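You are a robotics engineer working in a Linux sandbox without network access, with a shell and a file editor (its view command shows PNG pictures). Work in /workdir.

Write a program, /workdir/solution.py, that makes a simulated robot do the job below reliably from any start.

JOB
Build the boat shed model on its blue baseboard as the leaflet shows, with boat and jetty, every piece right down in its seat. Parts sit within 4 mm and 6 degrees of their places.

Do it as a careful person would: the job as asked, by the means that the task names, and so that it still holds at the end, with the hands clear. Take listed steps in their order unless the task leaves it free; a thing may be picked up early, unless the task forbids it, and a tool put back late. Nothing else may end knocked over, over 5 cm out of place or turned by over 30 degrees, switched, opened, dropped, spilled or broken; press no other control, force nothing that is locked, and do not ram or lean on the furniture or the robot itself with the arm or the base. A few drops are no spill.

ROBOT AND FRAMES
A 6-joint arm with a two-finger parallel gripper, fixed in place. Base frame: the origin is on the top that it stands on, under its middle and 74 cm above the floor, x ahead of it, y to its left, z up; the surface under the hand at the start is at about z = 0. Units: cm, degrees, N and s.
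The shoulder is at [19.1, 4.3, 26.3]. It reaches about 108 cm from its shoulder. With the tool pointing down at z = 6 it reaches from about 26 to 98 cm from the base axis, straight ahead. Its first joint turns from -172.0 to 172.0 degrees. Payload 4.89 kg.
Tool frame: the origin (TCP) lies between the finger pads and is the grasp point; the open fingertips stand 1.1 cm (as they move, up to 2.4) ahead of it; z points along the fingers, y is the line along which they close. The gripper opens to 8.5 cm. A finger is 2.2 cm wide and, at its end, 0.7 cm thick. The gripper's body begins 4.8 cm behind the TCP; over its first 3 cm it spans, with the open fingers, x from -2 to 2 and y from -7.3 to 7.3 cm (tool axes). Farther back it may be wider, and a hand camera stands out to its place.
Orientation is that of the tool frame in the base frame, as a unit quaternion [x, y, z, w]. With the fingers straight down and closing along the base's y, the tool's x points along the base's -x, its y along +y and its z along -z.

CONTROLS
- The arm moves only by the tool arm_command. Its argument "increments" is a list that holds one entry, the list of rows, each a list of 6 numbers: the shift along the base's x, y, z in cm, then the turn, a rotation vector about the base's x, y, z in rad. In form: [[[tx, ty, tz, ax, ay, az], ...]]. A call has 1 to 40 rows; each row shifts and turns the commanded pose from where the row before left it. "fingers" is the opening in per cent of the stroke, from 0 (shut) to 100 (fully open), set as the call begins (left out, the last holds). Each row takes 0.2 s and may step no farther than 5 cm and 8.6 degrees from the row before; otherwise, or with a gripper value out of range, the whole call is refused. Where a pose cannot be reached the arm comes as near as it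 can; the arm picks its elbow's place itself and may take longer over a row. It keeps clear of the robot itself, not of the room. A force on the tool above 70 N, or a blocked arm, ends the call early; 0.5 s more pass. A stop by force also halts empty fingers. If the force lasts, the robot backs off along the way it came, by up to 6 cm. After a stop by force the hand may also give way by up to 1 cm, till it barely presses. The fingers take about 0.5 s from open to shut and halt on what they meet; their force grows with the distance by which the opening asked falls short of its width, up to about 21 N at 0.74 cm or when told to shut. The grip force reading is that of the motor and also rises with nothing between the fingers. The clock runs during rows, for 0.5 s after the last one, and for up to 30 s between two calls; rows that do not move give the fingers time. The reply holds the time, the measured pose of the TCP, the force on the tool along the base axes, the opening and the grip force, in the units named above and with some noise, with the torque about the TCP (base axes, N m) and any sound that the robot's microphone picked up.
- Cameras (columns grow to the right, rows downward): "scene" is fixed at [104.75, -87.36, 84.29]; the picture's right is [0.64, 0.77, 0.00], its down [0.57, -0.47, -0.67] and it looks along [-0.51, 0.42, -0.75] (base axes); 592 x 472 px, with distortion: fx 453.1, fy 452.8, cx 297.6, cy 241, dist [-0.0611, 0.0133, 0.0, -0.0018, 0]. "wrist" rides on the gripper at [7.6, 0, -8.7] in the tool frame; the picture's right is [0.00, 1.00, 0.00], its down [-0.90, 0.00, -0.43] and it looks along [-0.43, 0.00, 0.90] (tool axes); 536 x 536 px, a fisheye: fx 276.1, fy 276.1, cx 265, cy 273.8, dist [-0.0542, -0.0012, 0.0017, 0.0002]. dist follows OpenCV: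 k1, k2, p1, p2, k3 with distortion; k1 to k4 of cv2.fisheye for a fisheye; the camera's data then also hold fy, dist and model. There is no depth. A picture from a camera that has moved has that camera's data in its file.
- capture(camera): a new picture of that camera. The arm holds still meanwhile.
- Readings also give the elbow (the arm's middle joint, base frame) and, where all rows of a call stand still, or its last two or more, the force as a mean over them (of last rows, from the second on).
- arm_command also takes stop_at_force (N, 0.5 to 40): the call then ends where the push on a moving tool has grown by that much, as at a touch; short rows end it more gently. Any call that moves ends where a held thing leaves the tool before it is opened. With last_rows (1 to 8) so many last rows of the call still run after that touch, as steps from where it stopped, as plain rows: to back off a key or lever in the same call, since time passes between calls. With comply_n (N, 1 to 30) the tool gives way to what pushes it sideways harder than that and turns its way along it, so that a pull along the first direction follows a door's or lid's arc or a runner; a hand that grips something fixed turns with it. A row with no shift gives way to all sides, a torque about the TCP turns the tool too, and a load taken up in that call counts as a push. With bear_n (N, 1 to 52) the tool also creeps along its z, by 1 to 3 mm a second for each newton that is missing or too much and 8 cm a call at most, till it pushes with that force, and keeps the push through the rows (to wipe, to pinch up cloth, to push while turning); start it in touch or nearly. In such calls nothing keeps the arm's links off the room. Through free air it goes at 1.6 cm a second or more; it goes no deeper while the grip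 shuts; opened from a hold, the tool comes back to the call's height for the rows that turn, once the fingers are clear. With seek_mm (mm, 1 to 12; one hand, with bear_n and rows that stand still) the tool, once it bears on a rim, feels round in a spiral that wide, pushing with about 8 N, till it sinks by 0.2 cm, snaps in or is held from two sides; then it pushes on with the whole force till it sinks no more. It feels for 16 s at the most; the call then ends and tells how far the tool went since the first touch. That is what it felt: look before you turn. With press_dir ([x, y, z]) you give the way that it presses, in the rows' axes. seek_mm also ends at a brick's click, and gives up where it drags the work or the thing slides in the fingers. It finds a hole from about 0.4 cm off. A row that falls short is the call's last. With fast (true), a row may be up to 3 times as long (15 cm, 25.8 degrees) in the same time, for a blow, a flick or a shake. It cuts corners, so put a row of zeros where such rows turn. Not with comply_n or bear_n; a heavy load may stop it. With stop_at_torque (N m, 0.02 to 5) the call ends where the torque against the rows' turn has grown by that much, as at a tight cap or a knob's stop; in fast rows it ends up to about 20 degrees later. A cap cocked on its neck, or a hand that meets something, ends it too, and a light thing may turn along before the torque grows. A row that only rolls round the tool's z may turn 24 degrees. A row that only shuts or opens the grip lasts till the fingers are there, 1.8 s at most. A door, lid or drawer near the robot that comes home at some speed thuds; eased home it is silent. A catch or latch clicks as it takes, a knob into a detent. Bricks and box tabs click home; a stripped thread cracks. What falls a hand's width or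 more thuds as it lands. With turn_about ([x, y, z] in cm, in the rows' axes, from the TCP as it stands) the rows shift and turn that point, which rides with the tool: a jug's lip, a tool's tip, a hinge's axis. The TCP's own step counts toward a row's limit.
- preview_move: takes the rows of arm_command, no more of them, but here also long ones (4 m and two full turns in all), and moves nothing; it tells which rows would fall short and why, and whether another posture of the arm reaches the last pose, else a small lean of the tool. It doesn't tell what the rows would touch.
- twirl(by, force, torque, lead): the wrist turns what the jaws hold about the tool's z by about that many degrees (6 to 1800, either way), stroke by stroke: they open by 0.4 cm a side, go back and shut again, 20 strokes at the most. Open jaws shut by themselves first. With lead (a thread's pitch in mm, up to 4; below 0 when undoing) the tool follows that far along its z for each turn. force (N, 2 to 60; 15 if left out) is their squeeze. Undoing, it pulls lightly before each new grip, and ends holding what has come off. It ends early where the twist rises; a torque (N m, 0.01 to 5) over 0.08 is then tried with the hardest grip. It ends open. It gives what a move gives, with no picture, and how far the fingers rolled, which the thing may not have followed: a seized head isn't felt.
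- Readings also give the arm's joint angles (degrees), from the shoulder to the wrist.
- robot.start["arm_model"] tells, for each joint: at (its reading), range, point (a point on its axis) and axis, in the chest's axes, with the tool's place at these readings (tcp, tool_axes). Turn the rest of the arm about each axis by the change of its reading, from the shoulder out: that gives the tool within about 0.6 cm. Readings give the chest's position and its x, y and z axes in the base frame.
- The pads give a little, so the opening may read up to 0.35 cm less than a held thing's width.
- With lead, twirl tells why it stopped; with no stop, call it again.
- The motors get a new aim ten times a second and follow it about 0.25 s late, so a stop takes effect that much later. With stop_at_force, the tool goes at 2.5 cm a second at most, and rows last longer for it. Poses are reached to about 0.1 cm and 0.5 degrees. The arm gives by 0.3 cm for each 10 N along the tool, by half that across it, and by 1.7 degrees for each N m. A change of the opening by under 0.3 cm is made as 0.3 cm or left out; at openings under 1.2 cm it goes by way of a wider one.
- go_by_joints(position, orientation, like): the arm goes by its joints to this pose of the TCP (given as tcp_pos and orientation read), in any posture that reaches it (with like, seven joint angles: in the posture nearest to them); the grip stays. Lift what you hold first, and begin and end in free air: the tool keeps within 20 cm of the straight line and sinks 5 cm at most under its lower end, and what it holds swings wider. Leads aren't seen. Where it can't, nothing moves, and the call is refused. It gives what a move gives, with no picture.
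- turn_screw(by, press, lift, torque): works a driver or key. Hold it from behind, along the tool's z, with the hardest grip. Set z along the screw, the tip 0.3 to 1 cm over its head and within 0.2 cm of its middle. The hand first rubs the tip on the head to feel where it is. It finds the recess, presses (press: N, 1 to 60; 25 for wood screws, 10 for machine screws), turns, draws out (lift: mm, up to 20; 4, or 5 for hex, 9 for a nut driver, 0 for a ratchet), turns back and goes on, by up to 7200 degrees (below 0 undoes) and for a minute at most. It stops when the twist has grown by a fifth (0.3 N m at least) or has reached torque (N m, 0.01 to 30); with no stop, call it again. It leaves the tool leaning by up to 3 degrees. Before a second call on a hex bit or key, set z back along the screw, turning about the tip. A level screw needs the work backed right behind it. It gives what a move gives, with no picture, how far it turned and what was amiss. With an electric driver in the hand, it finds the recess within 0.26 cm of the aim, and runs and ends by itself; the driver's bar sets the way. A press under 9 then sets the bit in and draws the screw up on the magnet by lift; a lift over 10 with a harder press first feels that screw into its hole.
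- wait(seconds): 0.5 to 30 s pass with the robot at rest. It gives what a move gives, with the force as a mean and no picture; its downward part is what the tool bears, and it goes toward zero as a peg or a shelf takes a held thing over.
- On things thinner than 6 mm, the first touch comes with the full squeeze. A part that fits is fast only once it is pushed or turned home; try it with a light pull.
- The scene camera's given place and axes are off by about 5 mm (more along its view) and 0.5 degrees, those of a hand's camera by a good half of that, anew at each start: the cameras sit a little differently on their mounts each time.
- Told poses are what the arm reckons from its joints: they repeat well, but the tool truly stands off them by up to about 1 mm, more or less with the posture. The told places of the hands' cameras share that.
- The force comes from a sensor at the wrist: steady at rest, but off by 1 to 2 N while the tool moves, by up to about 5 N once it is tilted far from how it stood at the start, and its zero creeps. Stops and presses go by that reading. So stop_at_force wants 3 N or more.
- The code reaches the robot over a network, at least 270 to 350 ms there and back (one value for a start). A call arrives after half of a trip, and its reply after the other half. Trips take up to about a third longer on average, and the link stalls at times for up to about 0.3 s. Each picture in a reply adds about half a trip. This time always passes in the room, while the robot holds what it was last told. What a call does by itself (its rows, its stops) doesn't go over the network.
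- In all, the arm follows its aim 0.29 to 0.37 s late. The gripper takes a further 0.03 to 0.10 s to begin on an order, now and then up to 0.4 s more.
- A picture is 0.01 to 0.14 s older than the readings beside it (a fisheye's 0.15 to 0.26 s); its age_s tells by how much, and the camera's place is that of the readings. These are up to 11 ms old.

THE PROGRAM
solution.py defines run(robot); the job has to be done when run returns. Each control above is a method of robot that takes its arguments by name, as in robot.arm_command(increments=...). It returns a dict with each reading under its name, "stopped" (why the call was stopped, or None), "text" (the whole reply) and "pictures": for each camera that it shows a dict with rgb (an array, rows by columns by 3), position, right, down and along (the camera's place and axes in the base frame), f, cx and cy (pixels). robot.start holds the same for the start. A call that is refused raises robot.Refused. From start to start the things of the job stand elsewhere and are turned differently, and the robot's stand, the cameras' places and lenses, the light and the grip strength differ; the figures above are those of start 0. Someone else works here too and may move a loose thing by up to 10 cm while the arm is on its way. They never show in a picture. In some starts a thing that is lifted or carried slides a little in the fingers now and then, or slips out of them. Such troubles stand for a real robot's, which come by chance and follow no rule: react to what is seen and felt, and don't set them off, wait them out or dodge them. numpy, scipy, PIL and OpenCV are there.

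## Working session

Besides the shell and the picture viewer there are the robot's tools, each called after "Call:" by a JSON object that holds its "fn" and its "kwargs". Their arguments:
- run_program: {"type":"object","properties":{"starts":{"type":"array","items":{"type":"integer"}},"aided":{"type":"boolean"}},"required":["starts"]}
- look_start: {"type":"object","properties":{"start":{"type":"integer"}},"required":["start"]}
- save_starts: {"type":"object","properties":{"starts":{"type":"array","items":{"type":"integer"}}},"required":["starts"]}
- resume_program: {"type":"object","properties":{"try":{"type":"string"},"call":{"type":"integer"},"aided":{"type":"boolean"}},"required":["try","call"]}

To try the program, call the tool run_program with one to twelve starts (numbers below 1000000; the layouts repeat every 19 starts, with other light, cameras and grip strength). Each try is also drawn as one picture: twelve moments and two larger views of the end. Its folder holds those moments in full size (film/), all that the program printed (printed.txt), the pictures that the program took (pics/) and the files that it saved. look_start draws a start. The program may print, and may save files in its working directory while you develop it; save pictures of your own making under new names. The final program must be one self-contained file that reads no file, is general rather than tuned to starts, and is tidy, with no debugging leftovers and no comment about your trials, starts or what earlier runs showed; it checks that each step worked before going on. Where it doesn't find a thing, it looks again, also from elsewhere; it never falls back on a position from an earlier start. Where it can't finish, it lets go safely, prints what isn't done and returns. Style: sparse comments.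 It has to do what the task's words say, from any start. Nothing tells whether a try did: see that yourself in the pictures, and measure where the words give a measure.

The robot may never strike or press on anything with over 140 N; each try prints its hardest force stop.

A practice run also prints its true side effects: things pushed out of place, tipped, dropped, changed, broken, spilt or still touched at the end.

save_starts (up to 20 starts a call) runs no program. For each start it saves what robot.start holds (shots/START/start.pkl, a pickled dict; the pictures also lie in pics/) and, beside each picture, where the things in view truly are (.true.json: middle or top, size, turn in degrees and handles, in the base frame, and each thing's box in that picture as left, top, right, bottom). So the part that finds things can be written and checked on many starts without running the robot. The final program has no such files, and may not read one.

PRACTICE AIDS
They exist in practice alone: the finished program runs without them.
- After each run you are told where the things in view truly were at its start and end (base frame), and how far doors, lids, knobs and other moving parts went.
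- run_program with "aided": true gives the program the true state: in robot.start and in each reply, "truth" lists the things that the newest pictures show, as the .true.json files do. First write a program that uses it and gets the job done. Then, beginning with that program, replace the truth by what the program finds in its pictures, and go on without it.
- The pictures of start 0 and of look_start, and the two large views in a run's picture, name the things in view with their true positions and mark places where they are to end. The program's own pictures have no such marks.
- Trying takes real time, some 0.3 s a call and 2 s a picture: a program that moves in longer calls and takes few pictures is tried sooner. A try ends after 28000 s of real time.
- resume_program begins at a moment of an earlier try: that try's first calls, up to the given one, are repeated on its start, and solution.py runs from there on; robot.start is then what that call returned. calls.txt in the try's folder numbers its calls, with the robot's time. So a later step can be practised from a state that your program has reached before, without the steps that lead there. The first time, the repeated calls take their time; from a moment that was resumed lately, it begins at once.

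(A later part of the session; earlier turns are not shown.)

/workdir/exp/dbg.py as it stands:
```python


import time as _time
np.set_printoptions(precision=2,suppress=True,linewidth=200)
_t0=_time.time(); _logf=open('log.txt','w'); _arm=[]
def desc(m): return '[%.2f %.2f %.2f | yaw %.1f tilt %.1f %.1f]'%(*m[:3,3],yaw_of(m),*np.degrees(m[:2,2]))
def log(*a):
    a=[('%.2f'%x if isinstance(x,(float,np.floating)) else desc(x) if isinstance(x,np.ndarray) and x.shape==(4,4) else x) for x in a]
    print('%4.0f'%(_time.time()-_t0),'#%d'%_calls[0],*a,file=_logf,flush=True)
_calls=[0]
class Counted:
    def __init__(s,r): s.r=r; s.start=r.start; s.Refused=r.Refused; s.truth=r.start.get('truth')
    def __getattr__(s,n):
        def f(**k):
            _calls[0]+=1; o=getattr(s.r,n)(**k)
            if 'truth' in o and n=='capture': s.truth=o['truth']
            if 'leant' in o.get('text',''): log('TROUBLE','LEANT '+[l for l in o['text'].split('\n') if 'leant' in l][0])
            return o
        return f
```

```bash
cd /workdir && ls && wc -l src/*.py && cat build.sh && ./build.sh final && python3 chk.py
```

```text
__pycache__
build.sh
cam.py
chk.py
crop.py
dev.py
exp
grid.py
hv.py
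kin.py
lg.sh
lib0.py
mkres.py
mont.py
pics
pl.py
pl2.py
runs
shots
solution.py
src
src_bak1
src_bak2
src_bak3
src_bak4
src_bak5
src_bak6
st.py
start0
t1.py
t10.py
t11.py
t12.py
t13.py
t14.py
t15.py
t16.py
t17.py
t18.py
t19.py
t2.py
t20.py
t21.py
t22.py
t23.py
t24.py
t25.py
t26.py
t27.py
t28.py
t29.py
t3.py
t30.py
t31.py
t32.py
t33.py
t34.py
t35.py
t36.py
t37.py
t38.py
t39.py
t4.py
t40.py
t41.py
t42.py
t43.py
t44.py
t45.py
t46.py
t47.py
t48.py
t49.py
t5.py
t50.py
t51.py
t52.py
t53.py
t54.py
t55.py
t6.py
t60.py
t61.py
t62.py
t63.py
t64.py
t65.py
t66.py
t67.py
t68.py
t69.py
t7.py
t70.py
t71.py
t72.py
t73.py
t74.py
t75.py
t8.py
t9.py
tmp
  205 src/a_geom.py
   87 src/b_parts.py
  366 src/c_view.py
  271 src/d_arm.py
  192 src/e_kit.py
  760 src/f_job.py
 1881 total
#!/bin/bash
# ./build.sh [exp files] : dev build with logging ; ./build.sh final : stripped build
cd /workdir
if [ "$1" = final ]; then cat src/*.py | grep -v '#D$' > solution.py; else cat src/*.py exp/dbg.py $@ > solution.py; fi
python3 -m py_compile solution.py
unused def run
unused attr force 702
1852 lines
357 122 green = (tint[..., 0] + tint[..., 1] < -0.22) & (tint[..., 0] < 0) & (
864 121 spaces = links[:, 2], self.things.query(links, distance_upper_bound=7)
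976 121 (0, -1.8, 1.8, -3.6, 3.6, -5.2, 5.2, -6.2, 6.2), (0, 180), range(-48, 
983 125 return [top_grip((inset - bar.hi[0], 0, 0.3 + 1.1 * np.sin(np.radians(
1135 121 TRIES = np.array([(0, 0), (0, 0), (1, 0), (-1, 0), (0, 1), (0, -1), (2
1300 121 fit = Fit([view], BOARD, level(self.board, 3), (1, 1, 0.1, 0.15, 0.15,
1582 121 fit = swung if in_sight and swung.score > steady.score and swung.suppo
1630 121 """The cost and the hand's poses of the best push toward the middle of
1641 123 if too_flat(first) or not (arm.reaches(first, 14) and full.admits(firs
1797 123 parts = sorted(self.loose(kind), key=lambda p: (tilt_of(p.pose) < 2, n
[]
```

```bash
cd /workdir && cat src/a_geom.py src/b_parts.py
```

```text
import collections
import contextlib
import copy
import functools
import itertools

import cv2
import numpy as np
from scipy import ndimage
from scipy.spatial import ConvexHull, cKDTree
from scipy.spatial.distance import cdist
from scipy.spatial.transform import Rotation

EX, EY, EZ = np.eye(3)


# ---------------------------------------------------------------- frames

def frame(rot=None, pos=(0, 0, 0)):
    m = np.eye(4)
    if rot is not None:
        m[:3, :3] = rot
    m[:3, 3] = pos
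    return m


def spin(vec):
    return Rotation.from_rotvec(vec).as_matrix()


def rotvec(rot):
    return Rotation.from_matrix(rot[:3, :3]).as_rotvec()


def at(x=0.0, y=0.0, z=0.0, yaw=0.0):
    return frame(spin(EZ * np.radians(yaw)), (x, y, z))


def turned(axis, deg):
    return frame(spin(axis * np.radians(deg)))


def swing(a, b):
    """The shortest turn from one direction to another."""
    axis = np.cross(a, b)
    return frame(spin(unit(axis + 1e-9 * EX) * np.arctan2(np.linalg.norm(axis), a @ b)))


def about(point, turn):
    return at(*point) @ turn @ inv(at(*point))


def inv(m):
    return frame(m[:3, :3].T, -m[:3, :3].T @ m[:3, 3])


def apply(m, pts):
    return np.asarray(pts, float) @ m[:3, :3].T + m[:3, 3]


def unit(v):
    return v / (np.linalg.norm(v, axis=-1, keepdims=True) + 1e-12)


def wrap(deg, period=360.0):
    return (deg + period / 2) % period - period / 2


def heading(v):
    return np.degrees(np.arctan2(v[1], v[0]))


def yaw_of(m):
    return heading(m[:3, 0])


def tilt_of(m):
    return np.degrees(np.arccos(np.clip(m[2, 2], -1, 1)))


def shifted(m, d):
    return frame(m[:3, :3], m[:3, 3] + d)


def raised(m, z):
    return shifted(m, EZ * (z - m[2, 3]))


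def level(pose, z):
    return at(*pose[:2, 3], z, yaw_of(pose))


def apart(a, b):
    return np.linalg.norm(a[:3, 3] - b[:3, 3]), np.degrees(np.linalg.norm(rotvec(inv(a) @ b)))


# ---------------------------------------------------------------- shapes

def box(x0, x1, y0, y1, z0, z1):
    return np.array(list(itertools.product((x0, x1), (y0, y1), (z0, z1))), float)


def slab(outline, axis, lo, hi):
    return np.array([np.insert(np.array(p, float), axis, h) for p in outline for h in (lo, hi)])


def rect(x, y, dx, dy, z):
    return [(x + a * dx / 2, y + b * dy / 2, z) for a, b in ((-1, -1), (1, -1), (1, 1), (-1, 1))]


def ring(x, y, r, z, n=12):
    r = r / np.cos(np.pi / n)
    return [(x + r * np.cos(a), y + r * np.sin(a), z) for a in np.arange(n) * 2 * np.pi / n]


def along(a, b, step):
    a, b = np.array(a, float), np.array(b, float)
    length = np.linalg.norm(b - a)
    n = max(1, int(round(length / step)))
    s = 0.5 + (np.arange(n) + 0.5 - n / 2) / n * max(0.0, 1 - 0.1 / length)
    return a + s[:, None] * (b - a), np.tile(unit(b - a), (n, 1))


def skin(solids, step=0.6):
    """Points spread over the faces of convex solids."""
    pts = []
    for solid in solids:
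        for tri in solid[ConvexHull(solid).simplices]:
            n = int(np.linalg.norm(tri - tri[[1, 2, 0]], axis=1).max() / step) + 1
            mix = [(i, j, n - i - j) for i in range(n + 1) for j in range(n + 1 - i)]
            pts.append(np.array(mix) @ tri / n)
    pts = np.vstack(pts)
    thinned = pts[np.unique(np.rint(pts / (step * 0.8)), axis=0, return_index=True)[1]]
    return np.vstack([thinned, *solids])


class Shape:
    """Convex solids, upright rods and outlines drawn on faces, with points along their edges."""
    colour = None

    def __init__(self, solids, rods=(), loops=(), step=0.3, creases=True):
        rod_solids = [np.array(ring(x, y, r * 0.9, z0, 8) + ring(x, y, r * 0.9, z1, 8))
                      for x, y, r, z0, z1 in rods]
        hulls = [ConvexHull(s) for s in list(solids) + rod_solids]
        planes = [np.unique(h.equations.round(6) + 0.0, axis=0) for h in hulls]
        most = max(map(len, planes))
        self.planes = np.array([p[np.arange(most) % len(p)] for p in planes])
        self.solids = [h.points for h in hulls]
        self.corners = np.vstack(self.solids)
        self.lo, self.hi = self.corners.min(0), self.corners.max(0)
        self.middle, self.size = (self.lo + self.hi) / 2, self.hi - self.lo
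        rows = [np.zeros((0, 10))]
        for hull in hulls[:len(solids) if creases else 0]:
            for pts, tan in self._edges(hull, step):
                rows.append(np.c_[pts, tan, np.zeros((len(pts), 4))][self._is_crease(pts, tan[0])])
        for loop in loops:
            face = unit(np.cross(np.subtract(loop[1], loop[0]), np.subtract(loop[2], loop[0])))
            for a, b in zip(loop, loop[1:] + loop[:1]):
                pts, tan = along(a, b, step)
                rows.append(np.c_[pts, tan, np.tile(np.r_[face, 0], (len(pts), 1))])
        for x, y, r, z0, z1 in rods:
            pts, tan = along((x, y, z0), (x, y, z1), step / 2)
            rows += [np.c_[pts, tan, np.tile((0, 0, 0, side), (len(pts), 1))] for side in (r, -r)]
        self.edge = np.repeat(np.arange(len(rows)), [len(r) for r in rows])
        rows = np.vstack(rows)
        self.pts, self.tan, self.face, self.radius = rows[:, :3], rows[:, 3:6], rows[:, 6:9], rows[:, 9]

    @staticmethod
    def _edges(hull, step):
        for i, (face, others) in enumerate(zip(hull.simplices, hull.neighbors)):
            for k, j in enumerate(others):
                if j > i and hull.equations[i, :3] @ hull.equations[j, :3] < 0.94:
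                    yield along(*hull.points[np.delete(face, k)], step)

    def _is_crease(self, pts, tan):
        a = unit(np.cross(tan, EX if abs(tan[0]) < 0.7 else EY))
        ang = (np.arange(36) + 0.5) * np.pi / 18
        around = 0.02 * (np.cos(ang)[:, None] * a + np.sin(ang)[:, None] * np.cross(tan, a))
        inside = self.depth((pts[:, None] + around).reshape(-1, 3)) > -1e-4
        return inside.reshape(len(pts), -1).mean(1) < 0.45

    def skin(self):
        return skin(self.solids)

    def moved(self, m):
        other = copy.copy(self)
        normals = self.planes[..., :3] @ m[:3, :3].T
        other.planes = np.dstack([normals, self.planes[..., 3] - normals @ m[:3, 3]])
        other.pts, other.tan, other.face = apply(m, self.pts), self.tan @ m[:3, :3].T, self.face @ m[:3, :3].T
        return other

    def depth(self, pts):
        return -(pts @ self.planes[..., :3].transpose(0, 2, 1) + self.planes[:, None, :, 3]).max(2).min(0)

    def hides(self, pts, eye, grow):
        """Which of the points lie behind this shape, grown by a margin, as seen from the eye."""
        normals, offsets = self.planes[..., :3], self.planes[..., 3] - grow
        start = (normals @ eye + offsets)[:, None]
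        slope = (pts - eye) @ normals.transpose(0, 2, 1)
        slope[np.abs(slope) < 1e-9] = 1e-9
        t = -start / slope
        enter = np.where(slope < 0, t, 0).max(2)
        leave = np.where(slope > 0, t, 1).min(2)
        return (np.maximum(enter, 0) < np.minimum(leave, 1)).any(0)


# ---------------------------------------------------------------- the kit
# Each part's origin is under its middle, x along its length. The baseboard's is on its top face.

SOCKETS = [(x, y) for y in (8.5, -3.5) for x in (-10, 0, 10)]
BOARD = Shape([box(-14.5, 14.5, -10, 10, -3, 0)], creases=False, loops=(
    [rect(0, 0, 29, 20, 0)]
    + [rect(x, y, 1.48, 1.48, 0) for x, y in SOCKETS]
    + [rect(-5, 8.5, 6.08, 0.68, 0), rect(5, 8.5, 6.08, 0.68, 0), rect(-10, 2.5, 0.68, 6.08, 0)]
    + [ring(x, y, 0.35, 0, 8) for x in (1.2, 11.2) for y in (-6.5, -8.3)]))
POST = Shape([box(-0.7, 0.7, -0.7, 0.7, 0, 9.5)], rods=[(0, 0, 0.34, 9.5, 11.35)], step=0.15)
BEAM = Shape([box(-11.8, 11.8, -0.9, 0.9, 0, 1.2)], loops=[ring(x, 0, 0.38, 1.2) for x in (-10, 0, 10)], step=0.25)


def wall(half, trim):
    x, z0, z1 = trim
    return Shape([box(-half, half, -0.3, 0.3, 1.2, 8.4), box(-3, 3, -0.3, 0.3, 0, 1.3)],
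                 loops=[[(-x, y, z0), (x, y, z0), (x, y, z1), (-x, y, z1)] for y in (-0.33, 0.33)], step=0.15)


def truss():
    def roof(x):
        return 1.2 + 0.7 * (8.5 - x)
    half = [[(8.5, 1.2), (5.25, roof(5.25)), (5.25, 1.37), (5.5, 1.2)],
            [(5.5, 1.2), (5.5, 3.0), (3.95, 3.0), (3.95, 2.28)],
            [(3.95, 2.28), (3.95, roof(3.95)), (0.65, roof(0.65)), (0.65, 4.6)]]
    solids = [box(-8.5, 8.5, -0.7, 0.7, 0, 1.2), box(-0.65, 0.65, -0.7, 0.7, 1.2, 5.8)]
    solids += [slab([(s * x, z) for x, z in part], 1, -0.7, 0.7) for part in half for s in (-1, 1)]
    return Shape(solids, step=0.25)


def purlin():
    feet = [(-12.5, -10.75), (-9.25, -0.75), (0.75, 9.25), (10.75, 12.5)]
    return Shape([box(-12.5, 12.5, -0.6, 0.6, 0.4, 1.9)] + [box(a, b, -0.6, 0.6, 0, 0.5) for a, b in feet], step=0.25)


def boat():
    def around(side, z):
        return [(x, y, z) for x, y in side] + [(x, -y, z) for x, y in side[-2::-1]]
    rim = around([(-5.95, 1.4), (-2.95, 1.9), (0.65, 1.9), (3.55, 1.15), (5.95, 0)], 2.3)
    well = around([(-5.65, 1.15), (-2.93, 1.6), (0.61, 1.6), (3.45, 0.87), (5.25, 0)], 2.3)
    band = around([(-5.95, 1.34), (-2.95, 1.82), (0.65, 1.82), (3.32, 1.1), (5.53, 0)], 0.8)
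    keel = around([(-5.95, 1.31), (-2.95, 1.78), (0.65, 1.78), (3.19, 1.08), (5.3, 0)], 0)
    return Shape([np.array(rim + keel)], loops=[rim, well, band, keel], creases=False, step=0.2)


WINDOW_WALL, DOOR_WALL = wall(4.1, (1.95, 4.1, 6.85)), wall(5.1, (1.85, 1.25, 7.2))
TRUSS, PURLIN, BOAT = truss(), purlin(), boat()
JETTY = Shape([box(-6.48, 6.48, -1.6, 1.6, 3.5, 3.8), box(-6.42, 6.42, -1.51, 1.51, 2.8, 3.75)],
              rods=[(x, y, 0.3, 0.1, 2.8) for x in (-5, 5) for y in (-0.9, 0.9)], step=0.2)


# ---------------------------------------------------------------- the furniture and the hand

STAND = Shape([box(-15.5, 15.3, -22, 22, 7, 10)], creases=False)
PARTITION = Shape([box(0, 50, -200, 200, 0, 200)], creases=False)
LEAFLET = Shape([slab([(0, 0), (0, 0.3), (15, 26.3), (15, 0)], 1, -21, 21)], creases=False,
                loops=[[(0, -21, 0.3), (0, 21, 0.3), (15, 21, 26.3), (15, -21, 26.3)]], step=0.5)


def tip_ahead(gap):
    return np.sqrt(5.7 ** 2 - (gap / 2 - 0.6) ** 2) - 3.3


def hand_solids(gap):
    g, tip = gap / 2, tip_ahead(gap)
    solids = [box(-1.6, 1.6, -4.2, 4.2, -9, -5.3), box(-3.75, 3.75, -4.2, 4.2, -14, -8)]
    for s in (-1, 1):
        outer = [(g + 0.15, tip - 4.0), (g + 2.9, tip - 4.0), (max(g + 3.2, 5.9), tip - 7.2), (4, -9), (g + 0.15, -6)]
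        inner = [(g + 0.1, tip - 5.3), (g + 1.4, tip - 4.9), (2, -9), (0.6, -9), (0.6, -6.5)]
        solids += [box(-1.1, 1.1, s * (g + 0.02), s * (g + 0.7), tip - 4.0, tip),
                   box(-0.8, 0.8, s * (g + 0.7), s * (g + 1.45), tip - 4.0, tip - 0.65),
                   slab([(s * y, z) for y, z in outer], 0, -1.4, 1.4),
                   slab([(s * y, z) for y, z in inner], 0, -1.95, 1.95)]
    return solids


@functools.lru_cache(maxsize=None)
def hand_shape(gap):
    return Shape(hand_solids(gap), creases=False)


@functools.lru_cache(maxsize=None)
def hand_skin(gap):
    fittings = [box(3.5, 9.8, -1.6, 1.6, -12, -8.1), box(-7.2, -3.5, -2, 2, -13.5, -8.3)]
    return skin(hand_solids(gap) + fittings)
```

```bash
cd /workdir && cp -r src src_bak7 && cat src/c_view.py
```

```text
# ---------------------------------------------------------------- cameras and edge fitting

def match(tint, colour):
    misses = [((np.maximum(np.maximum(lo - tint, tint - hi), 0) / np.float32([0.03, 0.03, 0.12])) ** 2).sum(-1)
              for lo, hi in np.float32(colour).reshape(-1, 3, 2).swapaxes(1, 2)]
    return np.exp(-0.5 * np.min(misses, 0))


class View:
    def __init__(self, pic, mount=None, blockers=()):
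        u, _, vt = np.linalg.svd(np.array([pic["right"], pic["down"], pic["along"]], float).T)
        self.told = frame(u @ vt, pic["position"])
        self.mount = np.eye(4) if mount is None else mount
        self.focal = np.array([pic["f"], pic.get("fy", pic["f"])])
        self.centre = np.array([pic["cx"], pic["cy"]])
        self.dist = np.array(pic.get("dist", np.zeros(5)), float)
        self.fisheye = pic.get("model") == "fisheye"
        self.img = np.asarray(pic["rgb"], np.float32)
        self.size = np.array(self.img.shape[1::-1])
        self.blockers = list(blockers)

    @property
    def pose(self):
        return self.told @ self.mount

    def project(self, pts):
        q = apply(inv(self.pose), pts)
        k = self.dist
        if self.fisheye:
            r = np.hypot(q[..., 0], q[..., 1]) + 1e-9
            t = np.minimum(np.arctan2(r, q[..., 2]), 1.5)
            t2 = t * t
            xy = q[..., :2] * (t * (1 + t2 * (k[0] + t2 * (k[1] + t2 * (k[2] + t2 * k[3])))) / r)[..., None]
        else:
            a, b = (np.clip(q[..., i] / np.maximum(q[..., 2], 1e-3), -1.2, 1.2) for i in (0, 1))
            r2 = a * a + b * b
            g = 1 + r2 * (k[0] + r2 * (k[1] + r2 * k[4]))
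            xy = np.stack([a * g + 2 * k[2] * a * b + k[3] * (r2 + 2 * a * a),
                           b * g + k[2] * (r2 + 2 * b * b) + 2 * k[3] * a * b], -1)
        return xy * self.focal + self.centre

    def shows(self, uv, margin=6):
        ok = ((uv > margin) & (uv < self.size - 1 - margin)).all(-1)
        if self.fisheye:
            ok &= np.linalg.norm(uv - self.centre, axis=-1) < self.size[0] / 2 - 8 - margin
        return ok

    @staticmethod
    def sample(uv, img):
        uv = uv.astype(np.float32)
        return cv2.remap(img, uv[..., 0], uv[..., 1], cv2.INTER_LINEAR, borderMode=cv2.BORDER_REPLICATE)

    def light(self):
        """The picture in linear light, where blur leaves an edge in its place."""
        return (self.img / 255) ** 2.2

    def tint(self):
        """Log red/green, log blue/green and log brightness, each relative to the green table top."""
        log = np.log(cv2.GaussianBlur(self.img, (0, 0), 0.6) + 4)
        tint = np.dstack([log[..., 0] - log[..., 1], log[..., 2] - log[..., 1], log[..., 1]])
        green = (tint[..., 0] + tint[..., 1] < -0.22) & (tint[..., 0] < 0) & (tint[..., 1] < -0.04) & (tint[..., 2] > 3.7)
        return tint - (np.median(tint[green], 0) if green.sum() > 500 else np.float32([-0.12, -0.19, 4.7]))

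    def clear(self):
        """1 where the picture shows the room, 0 on the hand and outside the lens."""
        uv = np.stack(np.meshgrid(*map(np.arange, self.size)), -1)
        clear = self.shows(uv, 1).astype(np.uint8)
        for shape, pose in self.blockers:
            for solid in shape.solids:
                rim = np.vstack([np.linspace(a, b, 5) for a, b in itertools.combinations(solid, 2)])
                cv2.fillConvexPoly(clear, cv2.convexHull(self.project(apply(pose, rim)).astype(np.int32)), 0)
        return cv2.erode(clear, np.ones((7, 7), np.uint8)).astype(np.float32)

    def share(self, colour, pts, others):
        """How many of the points are in sight, and how many of these show the colour."""
        uv = self.project(pts)[None]
        seen = (self.shows(uv) & (self.sample(uv, self.clear) > 0.9))[0] & ~self.hidden(pts, others, 0.05)
        return seen.sum(), match(self.sample(uv, self.tint)[0], colour)[seen].sum()

    def hidden(self, pts, bodies, grow):
        eye, out = self.pose[:3, 3], np.zeros(len(pts), bool)
        rays = unit(pts - eye)
        for shape, pose in bodies:
            middle = apply(pose, shape.middle) - eye
            near = middle @ middle - (rays @ middle) ** 2 < (np.linalg.norm(shape.size) / 2 + 0.3) ** 2
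            if near.any():
                back = inv(pose)
                out[near] |= shape.hides(apply(back, pts[near]), apply(back, eye), grow)
        return out

    def without(self, bodies):
        """The same view with these bodies blanked out."""
        other = copy.copy(self)
        other.blockers = self.blockers + bodies
        other.__dict__.pop("clear", None)
        return other


class Edges:
    """The visible edge points of a shape in one view, each with the picture's contrast across it."""
    STEP = 0.5

    def __init__(self, view, shape, pose, others=(), reach=4.0):
        self.view = view
        eye = apply(inv(pose), view.pose[:3, 3])
        side = unit(np.cross(shape.tan, shape.pts - eye))
        local = shape.pts + side * shape.radius[:, None]
        keep = view.shows(view.project(apply(pose, local)))
        ray = unit(local - eye)
        keep &= np.abs((ray * shape.tan).sum(1)) < 0.985
        keep &= np.abs((ray * shape.face).sum(1)) >= 0.12 * np.linalg.norm(shape.face, axis=1)
        keep[keep] = ~shape.hides(local[keep], eye, -0.004)
        keep[keep] = ~view.hidden(apply(pose, local[keep]), view.blockers, 0.12)
        keep[keep] = ~view.hidden(apply(pose, local[keep]), others, -0.01)
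        self.local, edge = local[keep], shape.edge[keep]
        self.count = len(self.local)
        if not self.count:
            return
        pts = apply(pose, self.local)
        # The points of one edge share their error, far ones blur together and low ones merge with their shadow.
        self.vote = np.where(pts[:, 2] < 0.5, 0.15, 1) / (1 + np.bincount(edge)[edge] / 5)
        self.vote /= 1 + (np.linalg.norm(self.local - eye, axis=1) / 42) ** 6
        self.uv = view.project(pts)
        tan = unit(view.project(pts + 0.01 * shape.tan[keep] @ pose[:3, :3].T) - self.uv)
        self.normal = tan[:, ::-1] * (1, -1)
        self.half = int(reach / self.STEP) + 6
        across = np.arange(-self.half, self.half + 1)[None, :, None] * self.STEP * self.normal[:, None]
        strip = sum(view.sample((self.uv + s * tan)[:, None] + across, view.light) for s in (-1.2, 0, 1.2)) / 3
        slope = ndimage.gaussian_filter1d(strip, 1.3, axis=1, order=1) / self.STEP
        grey = slope.mean(2, keepdims=True)
        self.contrast = np.sqrt(grey[..., 0] ** 2 + 1.5 * ((slope - grey) ** 2).sum(2))
        light = ndimage.gaussian_filter1d(strip.mean(2), 3, axis=1) + 0.004
        self.merit = self.contrast * 116 / light ** 0.545
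        if shape.colour is not None:
            own = match(view.sample(self.uv[:, None] + across, view.tint), shape.colour)
            self.merit *= 0.3 + 0.7 * ndimage.gaussian_filter1d(ndimage.maximum_filter1d(own, 11, axis=1), 1, axis=1)
        self.strength = np.tanh(self.merit / (255 * (light ** 0.455).mean(1, keepdims=True) + 30) * 22)

    def rows(self, pose):
        """Points in the base frame, their shift across the edge in pixels, and its gradient."""
        pts = apply(pose, self.local)
        uv = self.view.project(pts)
        grad = np.stack([((self.view.project(pts + 0.01 * e) - uv) * self.normal).sum(1) for e in np.eye(3)], 1)
        return pts, ((uv - self.uv) * self.normal).sum(1), grad * 100

    def peaks(self, shift, window):
        """The strongest edge near each predicted place: its shift and a weight."""
        c = self.contrast
        offsets = np.arange(-self.half, self.half + 1) * self.STEP
        is_peak = np.zeros(c.shape, bool)
        is_peak[:, 1:-1] = (c[:, 1:-1] > c[:, :-2]) & (c[:, 1:-1] >= c[:, 2:])
        off = (offsets - shift[:, None]) / window
        merit = np.where(is_peak & (np.abs(off) < 1), self.merit * (1 - 0.7 * off ** 2), 0)
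        k = np.clip(merit.argmax(1), 1, c.shape[1] - 2)
        i = np.arange(len(k))
        a, b, d = c[i, k - 1], c[i, k], c[i, k + 1]
        fine = np.clip(0.5 * (a - d) / np.minimum(a - 2 * b + d, -1e-6), -0.5, 0.5)
        weight = np.where(merit[i, k] > 0, np.clip(self.strength[i, k] * 1.5 - 0.3, 0, 1), 0)
        return offsets[k] + fine * self.STEP, weight


def twist_rows(pts, grad, pose):
    return np.c_[grad @ pose[:3, :3], np.cross(pts - pose[:3, 3], grad) @ pose[:3, :3]]


def nudged(pose, step):
    return pose @ frame(spin(step[3:]), step[:3])


def offset(base, pose):
    d = inv(base) @ pose
    return np.r_[d[:3, 3], rotvec(d)]


def spreads(sigma):
    return np.maximum(np.r_[sigma[:3], np.radians(sigma[3:])], 1e-5)


def robust(err, scale):
    return np.clip(1 - (err / scale) ** 2, 0, 1) ** 2


def search(views, shape, pose, span, others=()):
    """Best match of the edges among poses within the span (cm and degrees, in the shape's axes)."""
    span = spreads(span)
    arm = np.linalg.norm(shape.pts, axis=1).max()
    near = min(np.linalg.norm(v.pose[:3, 3] - pose[:3, 3]) / v.focal[0] for v in views)
    reach = min(45.0, (np.linalg.norm(span[:3]) + arm * np.linalg.norm(span[3:])) / near + 2)
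    sets = [e for e in (Edges(v, shape, pose, others, reach) for v in views) if e.count]
    if not sets:
        return pose
    jac = np.vstack([twist_rows(*e.rows(pose)[::2], pose) for e in sets]) / Edges.STEP
    strength = np.vstack([e.strength for e in sets])
    votes = np.cumsum(np.concatenate([e.vote for e in sets]))
    pick = np.searchsorted(votes, np.linspace(0, votes[-1], min(2 * len(jac), 400)))
    jac, strength, half = jac[pick], strength[pick], sets[0].half
    strength = strength - 0.5 * ndimage.uniform_filter1d(strength, 17, axis=1)
    rng = np.random.default_rng(0)
    steps = np.vstack([np.zeros(6), rng.uniform(-1, 1, (3000, 6)) * span])
    for blur in (2.5, 1.5, 0.8, 0.5):
        smooth = ndimage.gaussian_filter1d(strength, blur, axis=1)
        k = np.clip(np.rint(steps @ jac.T).astype(int) + half, 0, 2 * half)
        merit = smooth[np.arange(len(jac)), k].mean(1) - 0.004 * ((steps / span) ** 2).sum(1)
        best = steps[np.argsort(-merit)[:30]]
        jitter = np.minimum(span / 3, blur / np.sqrt((jac ** 2).mean(0) + 1e-9))
        steps = np.vstack([best, np.repeat(best, 30, 0) + rng.normal(size=(900, 6)) * jitter])
    return nudged(pose, best[0])


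class Fit:
    """A shape's pose fitted to the edges in some views, held to a prior by sigma (cm and degrees)."""

    def __init__(self, views, shape, pose, sigma, others=(), span=None, pivot=None):
        local = np.eye(4) if pivot is None else inv(pivot) @ pose
        shape, pose = shape.moved(local), pose @ inv(local)
        prior, stiff = pose, 1 / spreads(sigma) ** 2
        if span is not None:
            pose = search(views, shape, pose, span, others)
        self.count, self.score, self.evidence, self.support = 0, 0.0, 0.0, np.zeros(6)
        for windows in ((2.5, 2.0, 1.5), (1.5, 1.2, 1.2)):
            sets = [e for e in (Edges(v, shape, pose, others) for v in views) if e.count]
            for window in windows if sets else ():
                jac, err, weight = [], [], []
                for e in sets:
                    pts, shift, grad = e.rows(pose)
                    found, w = e.peaks(shift, window)
                    jac.append(twist_rows(pts, grad, pose))
                    err.append(found - shift)
                    weight.append(w)
                jac, err, weight = np.vstack(jac), np.concatenate(err), np.concatenate(weight)
                vote, step = np.concatenate([e.vote for e in sets]), np.zeros(6)
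                for _ in range(3):
                    w = vote * weight * robust(err - jac @ step, window) / 0.4 ** 2
                    info = jac.T @ (jac * w[:, None]) + np.diag(stiff)
                    step = np.linalg.solve(info, jac.T @ (w * err) - stiff * offset(prior, pose))
                pose = nudged(pose, step)
                agree = np.minimum(2 * weight, 1) * (np.abs(err - jac @ step) < 0.8)
                self.count, self.score, self.evidence = len(err), agree @ vote / vote.sum(), (agree - 0.55) @ vote
                self.support = (agree * vote) @ jac ** 2 / (vote @ jac ** 2 + 1e-9)
        self.pose = pose @ local


def calibrate(views, poses, shape, mount):
    """Fits the hand camera's mount, in place, and a level shape's pose to the poses that the single views give it."""
    stiff = 1 / np.r_[spreads((9, 9, 0.3, 0.1, 0.1, 9)), spreads((0.5, 0.5, 0.8, 0.7, 0.7, 0.7))] ** 2
    pose = first = level(poses[0], 3)
    for turn in range(4):
        edges = [Edges(view, shape, pose if turn else own) for view, own in zip(views, poses)]
        sets = [(e, *e.peaks(np.zeros(e.count), 1.5)) for e in edges if e.count]
        for k in range(4):
            jac, err, weight = [], [], []
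            for e, found, w in sets:
                pts, shift, grad = e.rows(pose)
                jac.append(np.c_[twist_rows(pts, grad, pose), -twist_rows(pts, grad, e.view.pose)])
                err.append(found - shift)
                weight.append(w)
            jac, err, weight = np.vstack(jac), np.concatenate(err), np.concatenate(weight)
            w = weight * (robust(err, 1.5) if turn or k > 1 else 1) / 0.6 ** 2
            pull = np.r_[offset(first, pose), offset(np.eye(4), mount)]
            step = np.linalg.solve(jac.T @ (jac * w[:, None]) + np.diag(stiff), jac.T @ (w * err) - stiff * pull)
            pose = nudged(pose, step[:6])
            mount[:] = nudged(mount, step[6:])
    return pose, float(np.sqrt((w * err ** 2).sum() / w.sum()))


def around(pos, radius):
    return pos[:2] - radius, pos[:2] + radius


def grid_over(area, step):
    return np.stack(np.meshgrid(*(np.arange(lo, hi, step) for lo, hi in zip(*area))), -1)


def colour_maps(views, colour, grid, levels):
    """For each height and each place of the grid: how well the views agree that the colour is there."""
    layers = [np.dstack([match(v.tint, colour) * v.clear, v.clear]) for v in views]
    maps = []
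    for z in levels:
        pts = np.dstack([grid, np.full(grid.shape[:2], z)])
        total = 0
        for view, layer in zip(views, layers):
            uv = view.project(pts)
            weight = view.shows(uv, 1) * (30 / np.linalg.norm(pts - view.pose[:3, 3], axis=2)) ** 2
            total = total + view.sample(uv, layer) * weight[..., None]
        maps.append(((total[..., 0] + 0.002) / (total[..., 1] + 0.008)) ** 2)
    return np.float32(maps)


def spot(views, marks, area, count, period=180, step=0.25, spacing=2.0):
    """Places (merit, x, y, yaw) in the area where each set of marks (colour, points) falls on its colour."""
    grid = grid_over(area, step)
    radius = max(np.linalg.norm(pts[:, :2], axis=1).max() for _, pts in marks)
    pad, sets = int(radius / step) + 2, []
    for colour, pts in marks:
        levels, level_of = np.unique(pts[:, 2].round(1), return_inverse=True)
        maps = np.pad(colour_maps(views, colour, grid, levels), ((0, 0), (pad, pad), (pad, pad)))
        sets.append((pts, level_of, maps))
    own, level_of, maps = sets[0]
    near = ndimage.maximum_filter(maps[level_of[0]], int(2 * np.linalg.norm(own[0, :2]) / step) + 7)
    rows, cols = np.nonzero(near[pad:-pad, pad:-pad] > 0.15)
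    if not len(rows):
        return []
    flat = (rows + pad) * maps.shape[2] + cols + pad
    best, best_yaw = np.zeros(len(flat)), np.zeros(len(flat))
    for yaw in np.arange(0, period, np.degrees(1.5 * step / radius) if radius > 1 else period):
        merit = 1
        for pts, level_of, maps in sets:
            cells = np.rint(apply(at(yaw=yaw), pts)[:, :2] / step).astype(int)
            hops = (level_of * maps.shape[1] + cells[:, 1]) * maps.shape[2] + cells[:, 0]
            merit = merit * sum(maps.ravel()[flat + hop] for hop in hops) / len(hops)
        best_yaw[merit > best] = yaw
        best = np.maximum(best, merit)
    xy, found = grid[rows, cols], []
    while len(found) < count and best.max() > 0.15:
        top = best.max()
        tied = np.flatnonzero((best > top - 0.02) & (np.linalg.norm(xy - xy[best.argmax()], axis=1) < spacing))
        k = tied[np.linalg.norm(xy[tied] - xy[tied].mean(0), axis=1).argmin()]
        found.append((float(top), *xy[k], best_yaw[k]))
        local = apply(inv(at(*xy[k], 0, best_yaw[k])), np.c_[xy, np.zeros(len(xy))])
        best[(np.abs(local[:, :2]) < np.abs(own[:, :2]).max(0) + spacing / 2).all(1)] = 0
        best[tied] = 0
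    return found


def tumble(views, kind, area, top):
    """Poses at any slant that put a part into a patch of its colour. Half the search starts from its stances."""
    step = max(0.3, (area[1] - area[0]).max() / 250)
    volume = np.pad(colour_maps(views, kind.colour, grid_over(area, step), np.arange(0, top, step)).T, 1)
    origin, rng = np.r_[area[0], 0] - step, np.random.default_rng(0)
    seeds = np.argwhere(volume > 0.35) * step + origin
    if not len(seeds):
        return
    middle, n = kind.core.mean(0), 20000
    pts, stances = kind.core - middle, [stance[:3, :3] for _, stance in kind.stances]
    rots = np.vstack([Rotation.random(n, rng).as_matrix(),
                      spin(np.outer(rng.uniform(0, 2 * np.pi, n), EZ)) @ rng.choice(stances, n)])
    places = rng.choice(seeds, 2 * n) - np.einsum("nij,nj->ni", rots, rng.choice(pts, 2 * n))

    def merit(rots, places, blur):
        cells = np.rint((pts @ rots.swapaxes(-1, -2) + places[..., None, :] - origin) / step).astype(int)
        flat = np.ravel_multi_index(tuple(np.moveaxis(cells, -1, 0)), volume.shape, "clip")
        return blurred[blur].ravel()[flat].mean(-1)

    blurred = {blur: ndimage.gaussian_filter(volume, blur / step) for blur in (0.6, 0.3, 0.15)}
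    best = np.argsort(-merit(rots, places, 0.6))[:200]
    rots, places, each = rots[best], places[best], np.arange(200)
    levers = np.linalg.norm(np.cross(pts[:, None], np.eye(3)), axis=2).max(0)
    for blur in np.repeat(list(blurred), 6):
        steps = rng.normal(size=(200, 40, 6)) * blur * rng.uniform(0, 2, (200, 40, 6)) ** 2
        steps[:, 0] = 0
        new_rots = rots[:, None] @ spin((steps[..., 3:] / levers).reshape(-1, 3)).reshape(200, 40, 3, 3)
        new_places = places[:, None] + steps[..., :3] @ rots.swapaxes(1, 2)
        merits = merit(new_rots, new_places, blur)
        best = merits.argmax(1)
        rots, places, merits = new_rots[each, best], new_places[each, best], merits[each, best]
    clouds = []
    for k in np.argsort(-merits):
        cloud = pts @ rots[k].T + places[k]
        if merits[k] > 0.15 and all(cdist(cloud, other).min(1).max() > 1.6 for other in clouds):
            clouds.append(cloud)
            yield frame(rots[k], places[k] - rots[k] @ middle)
```

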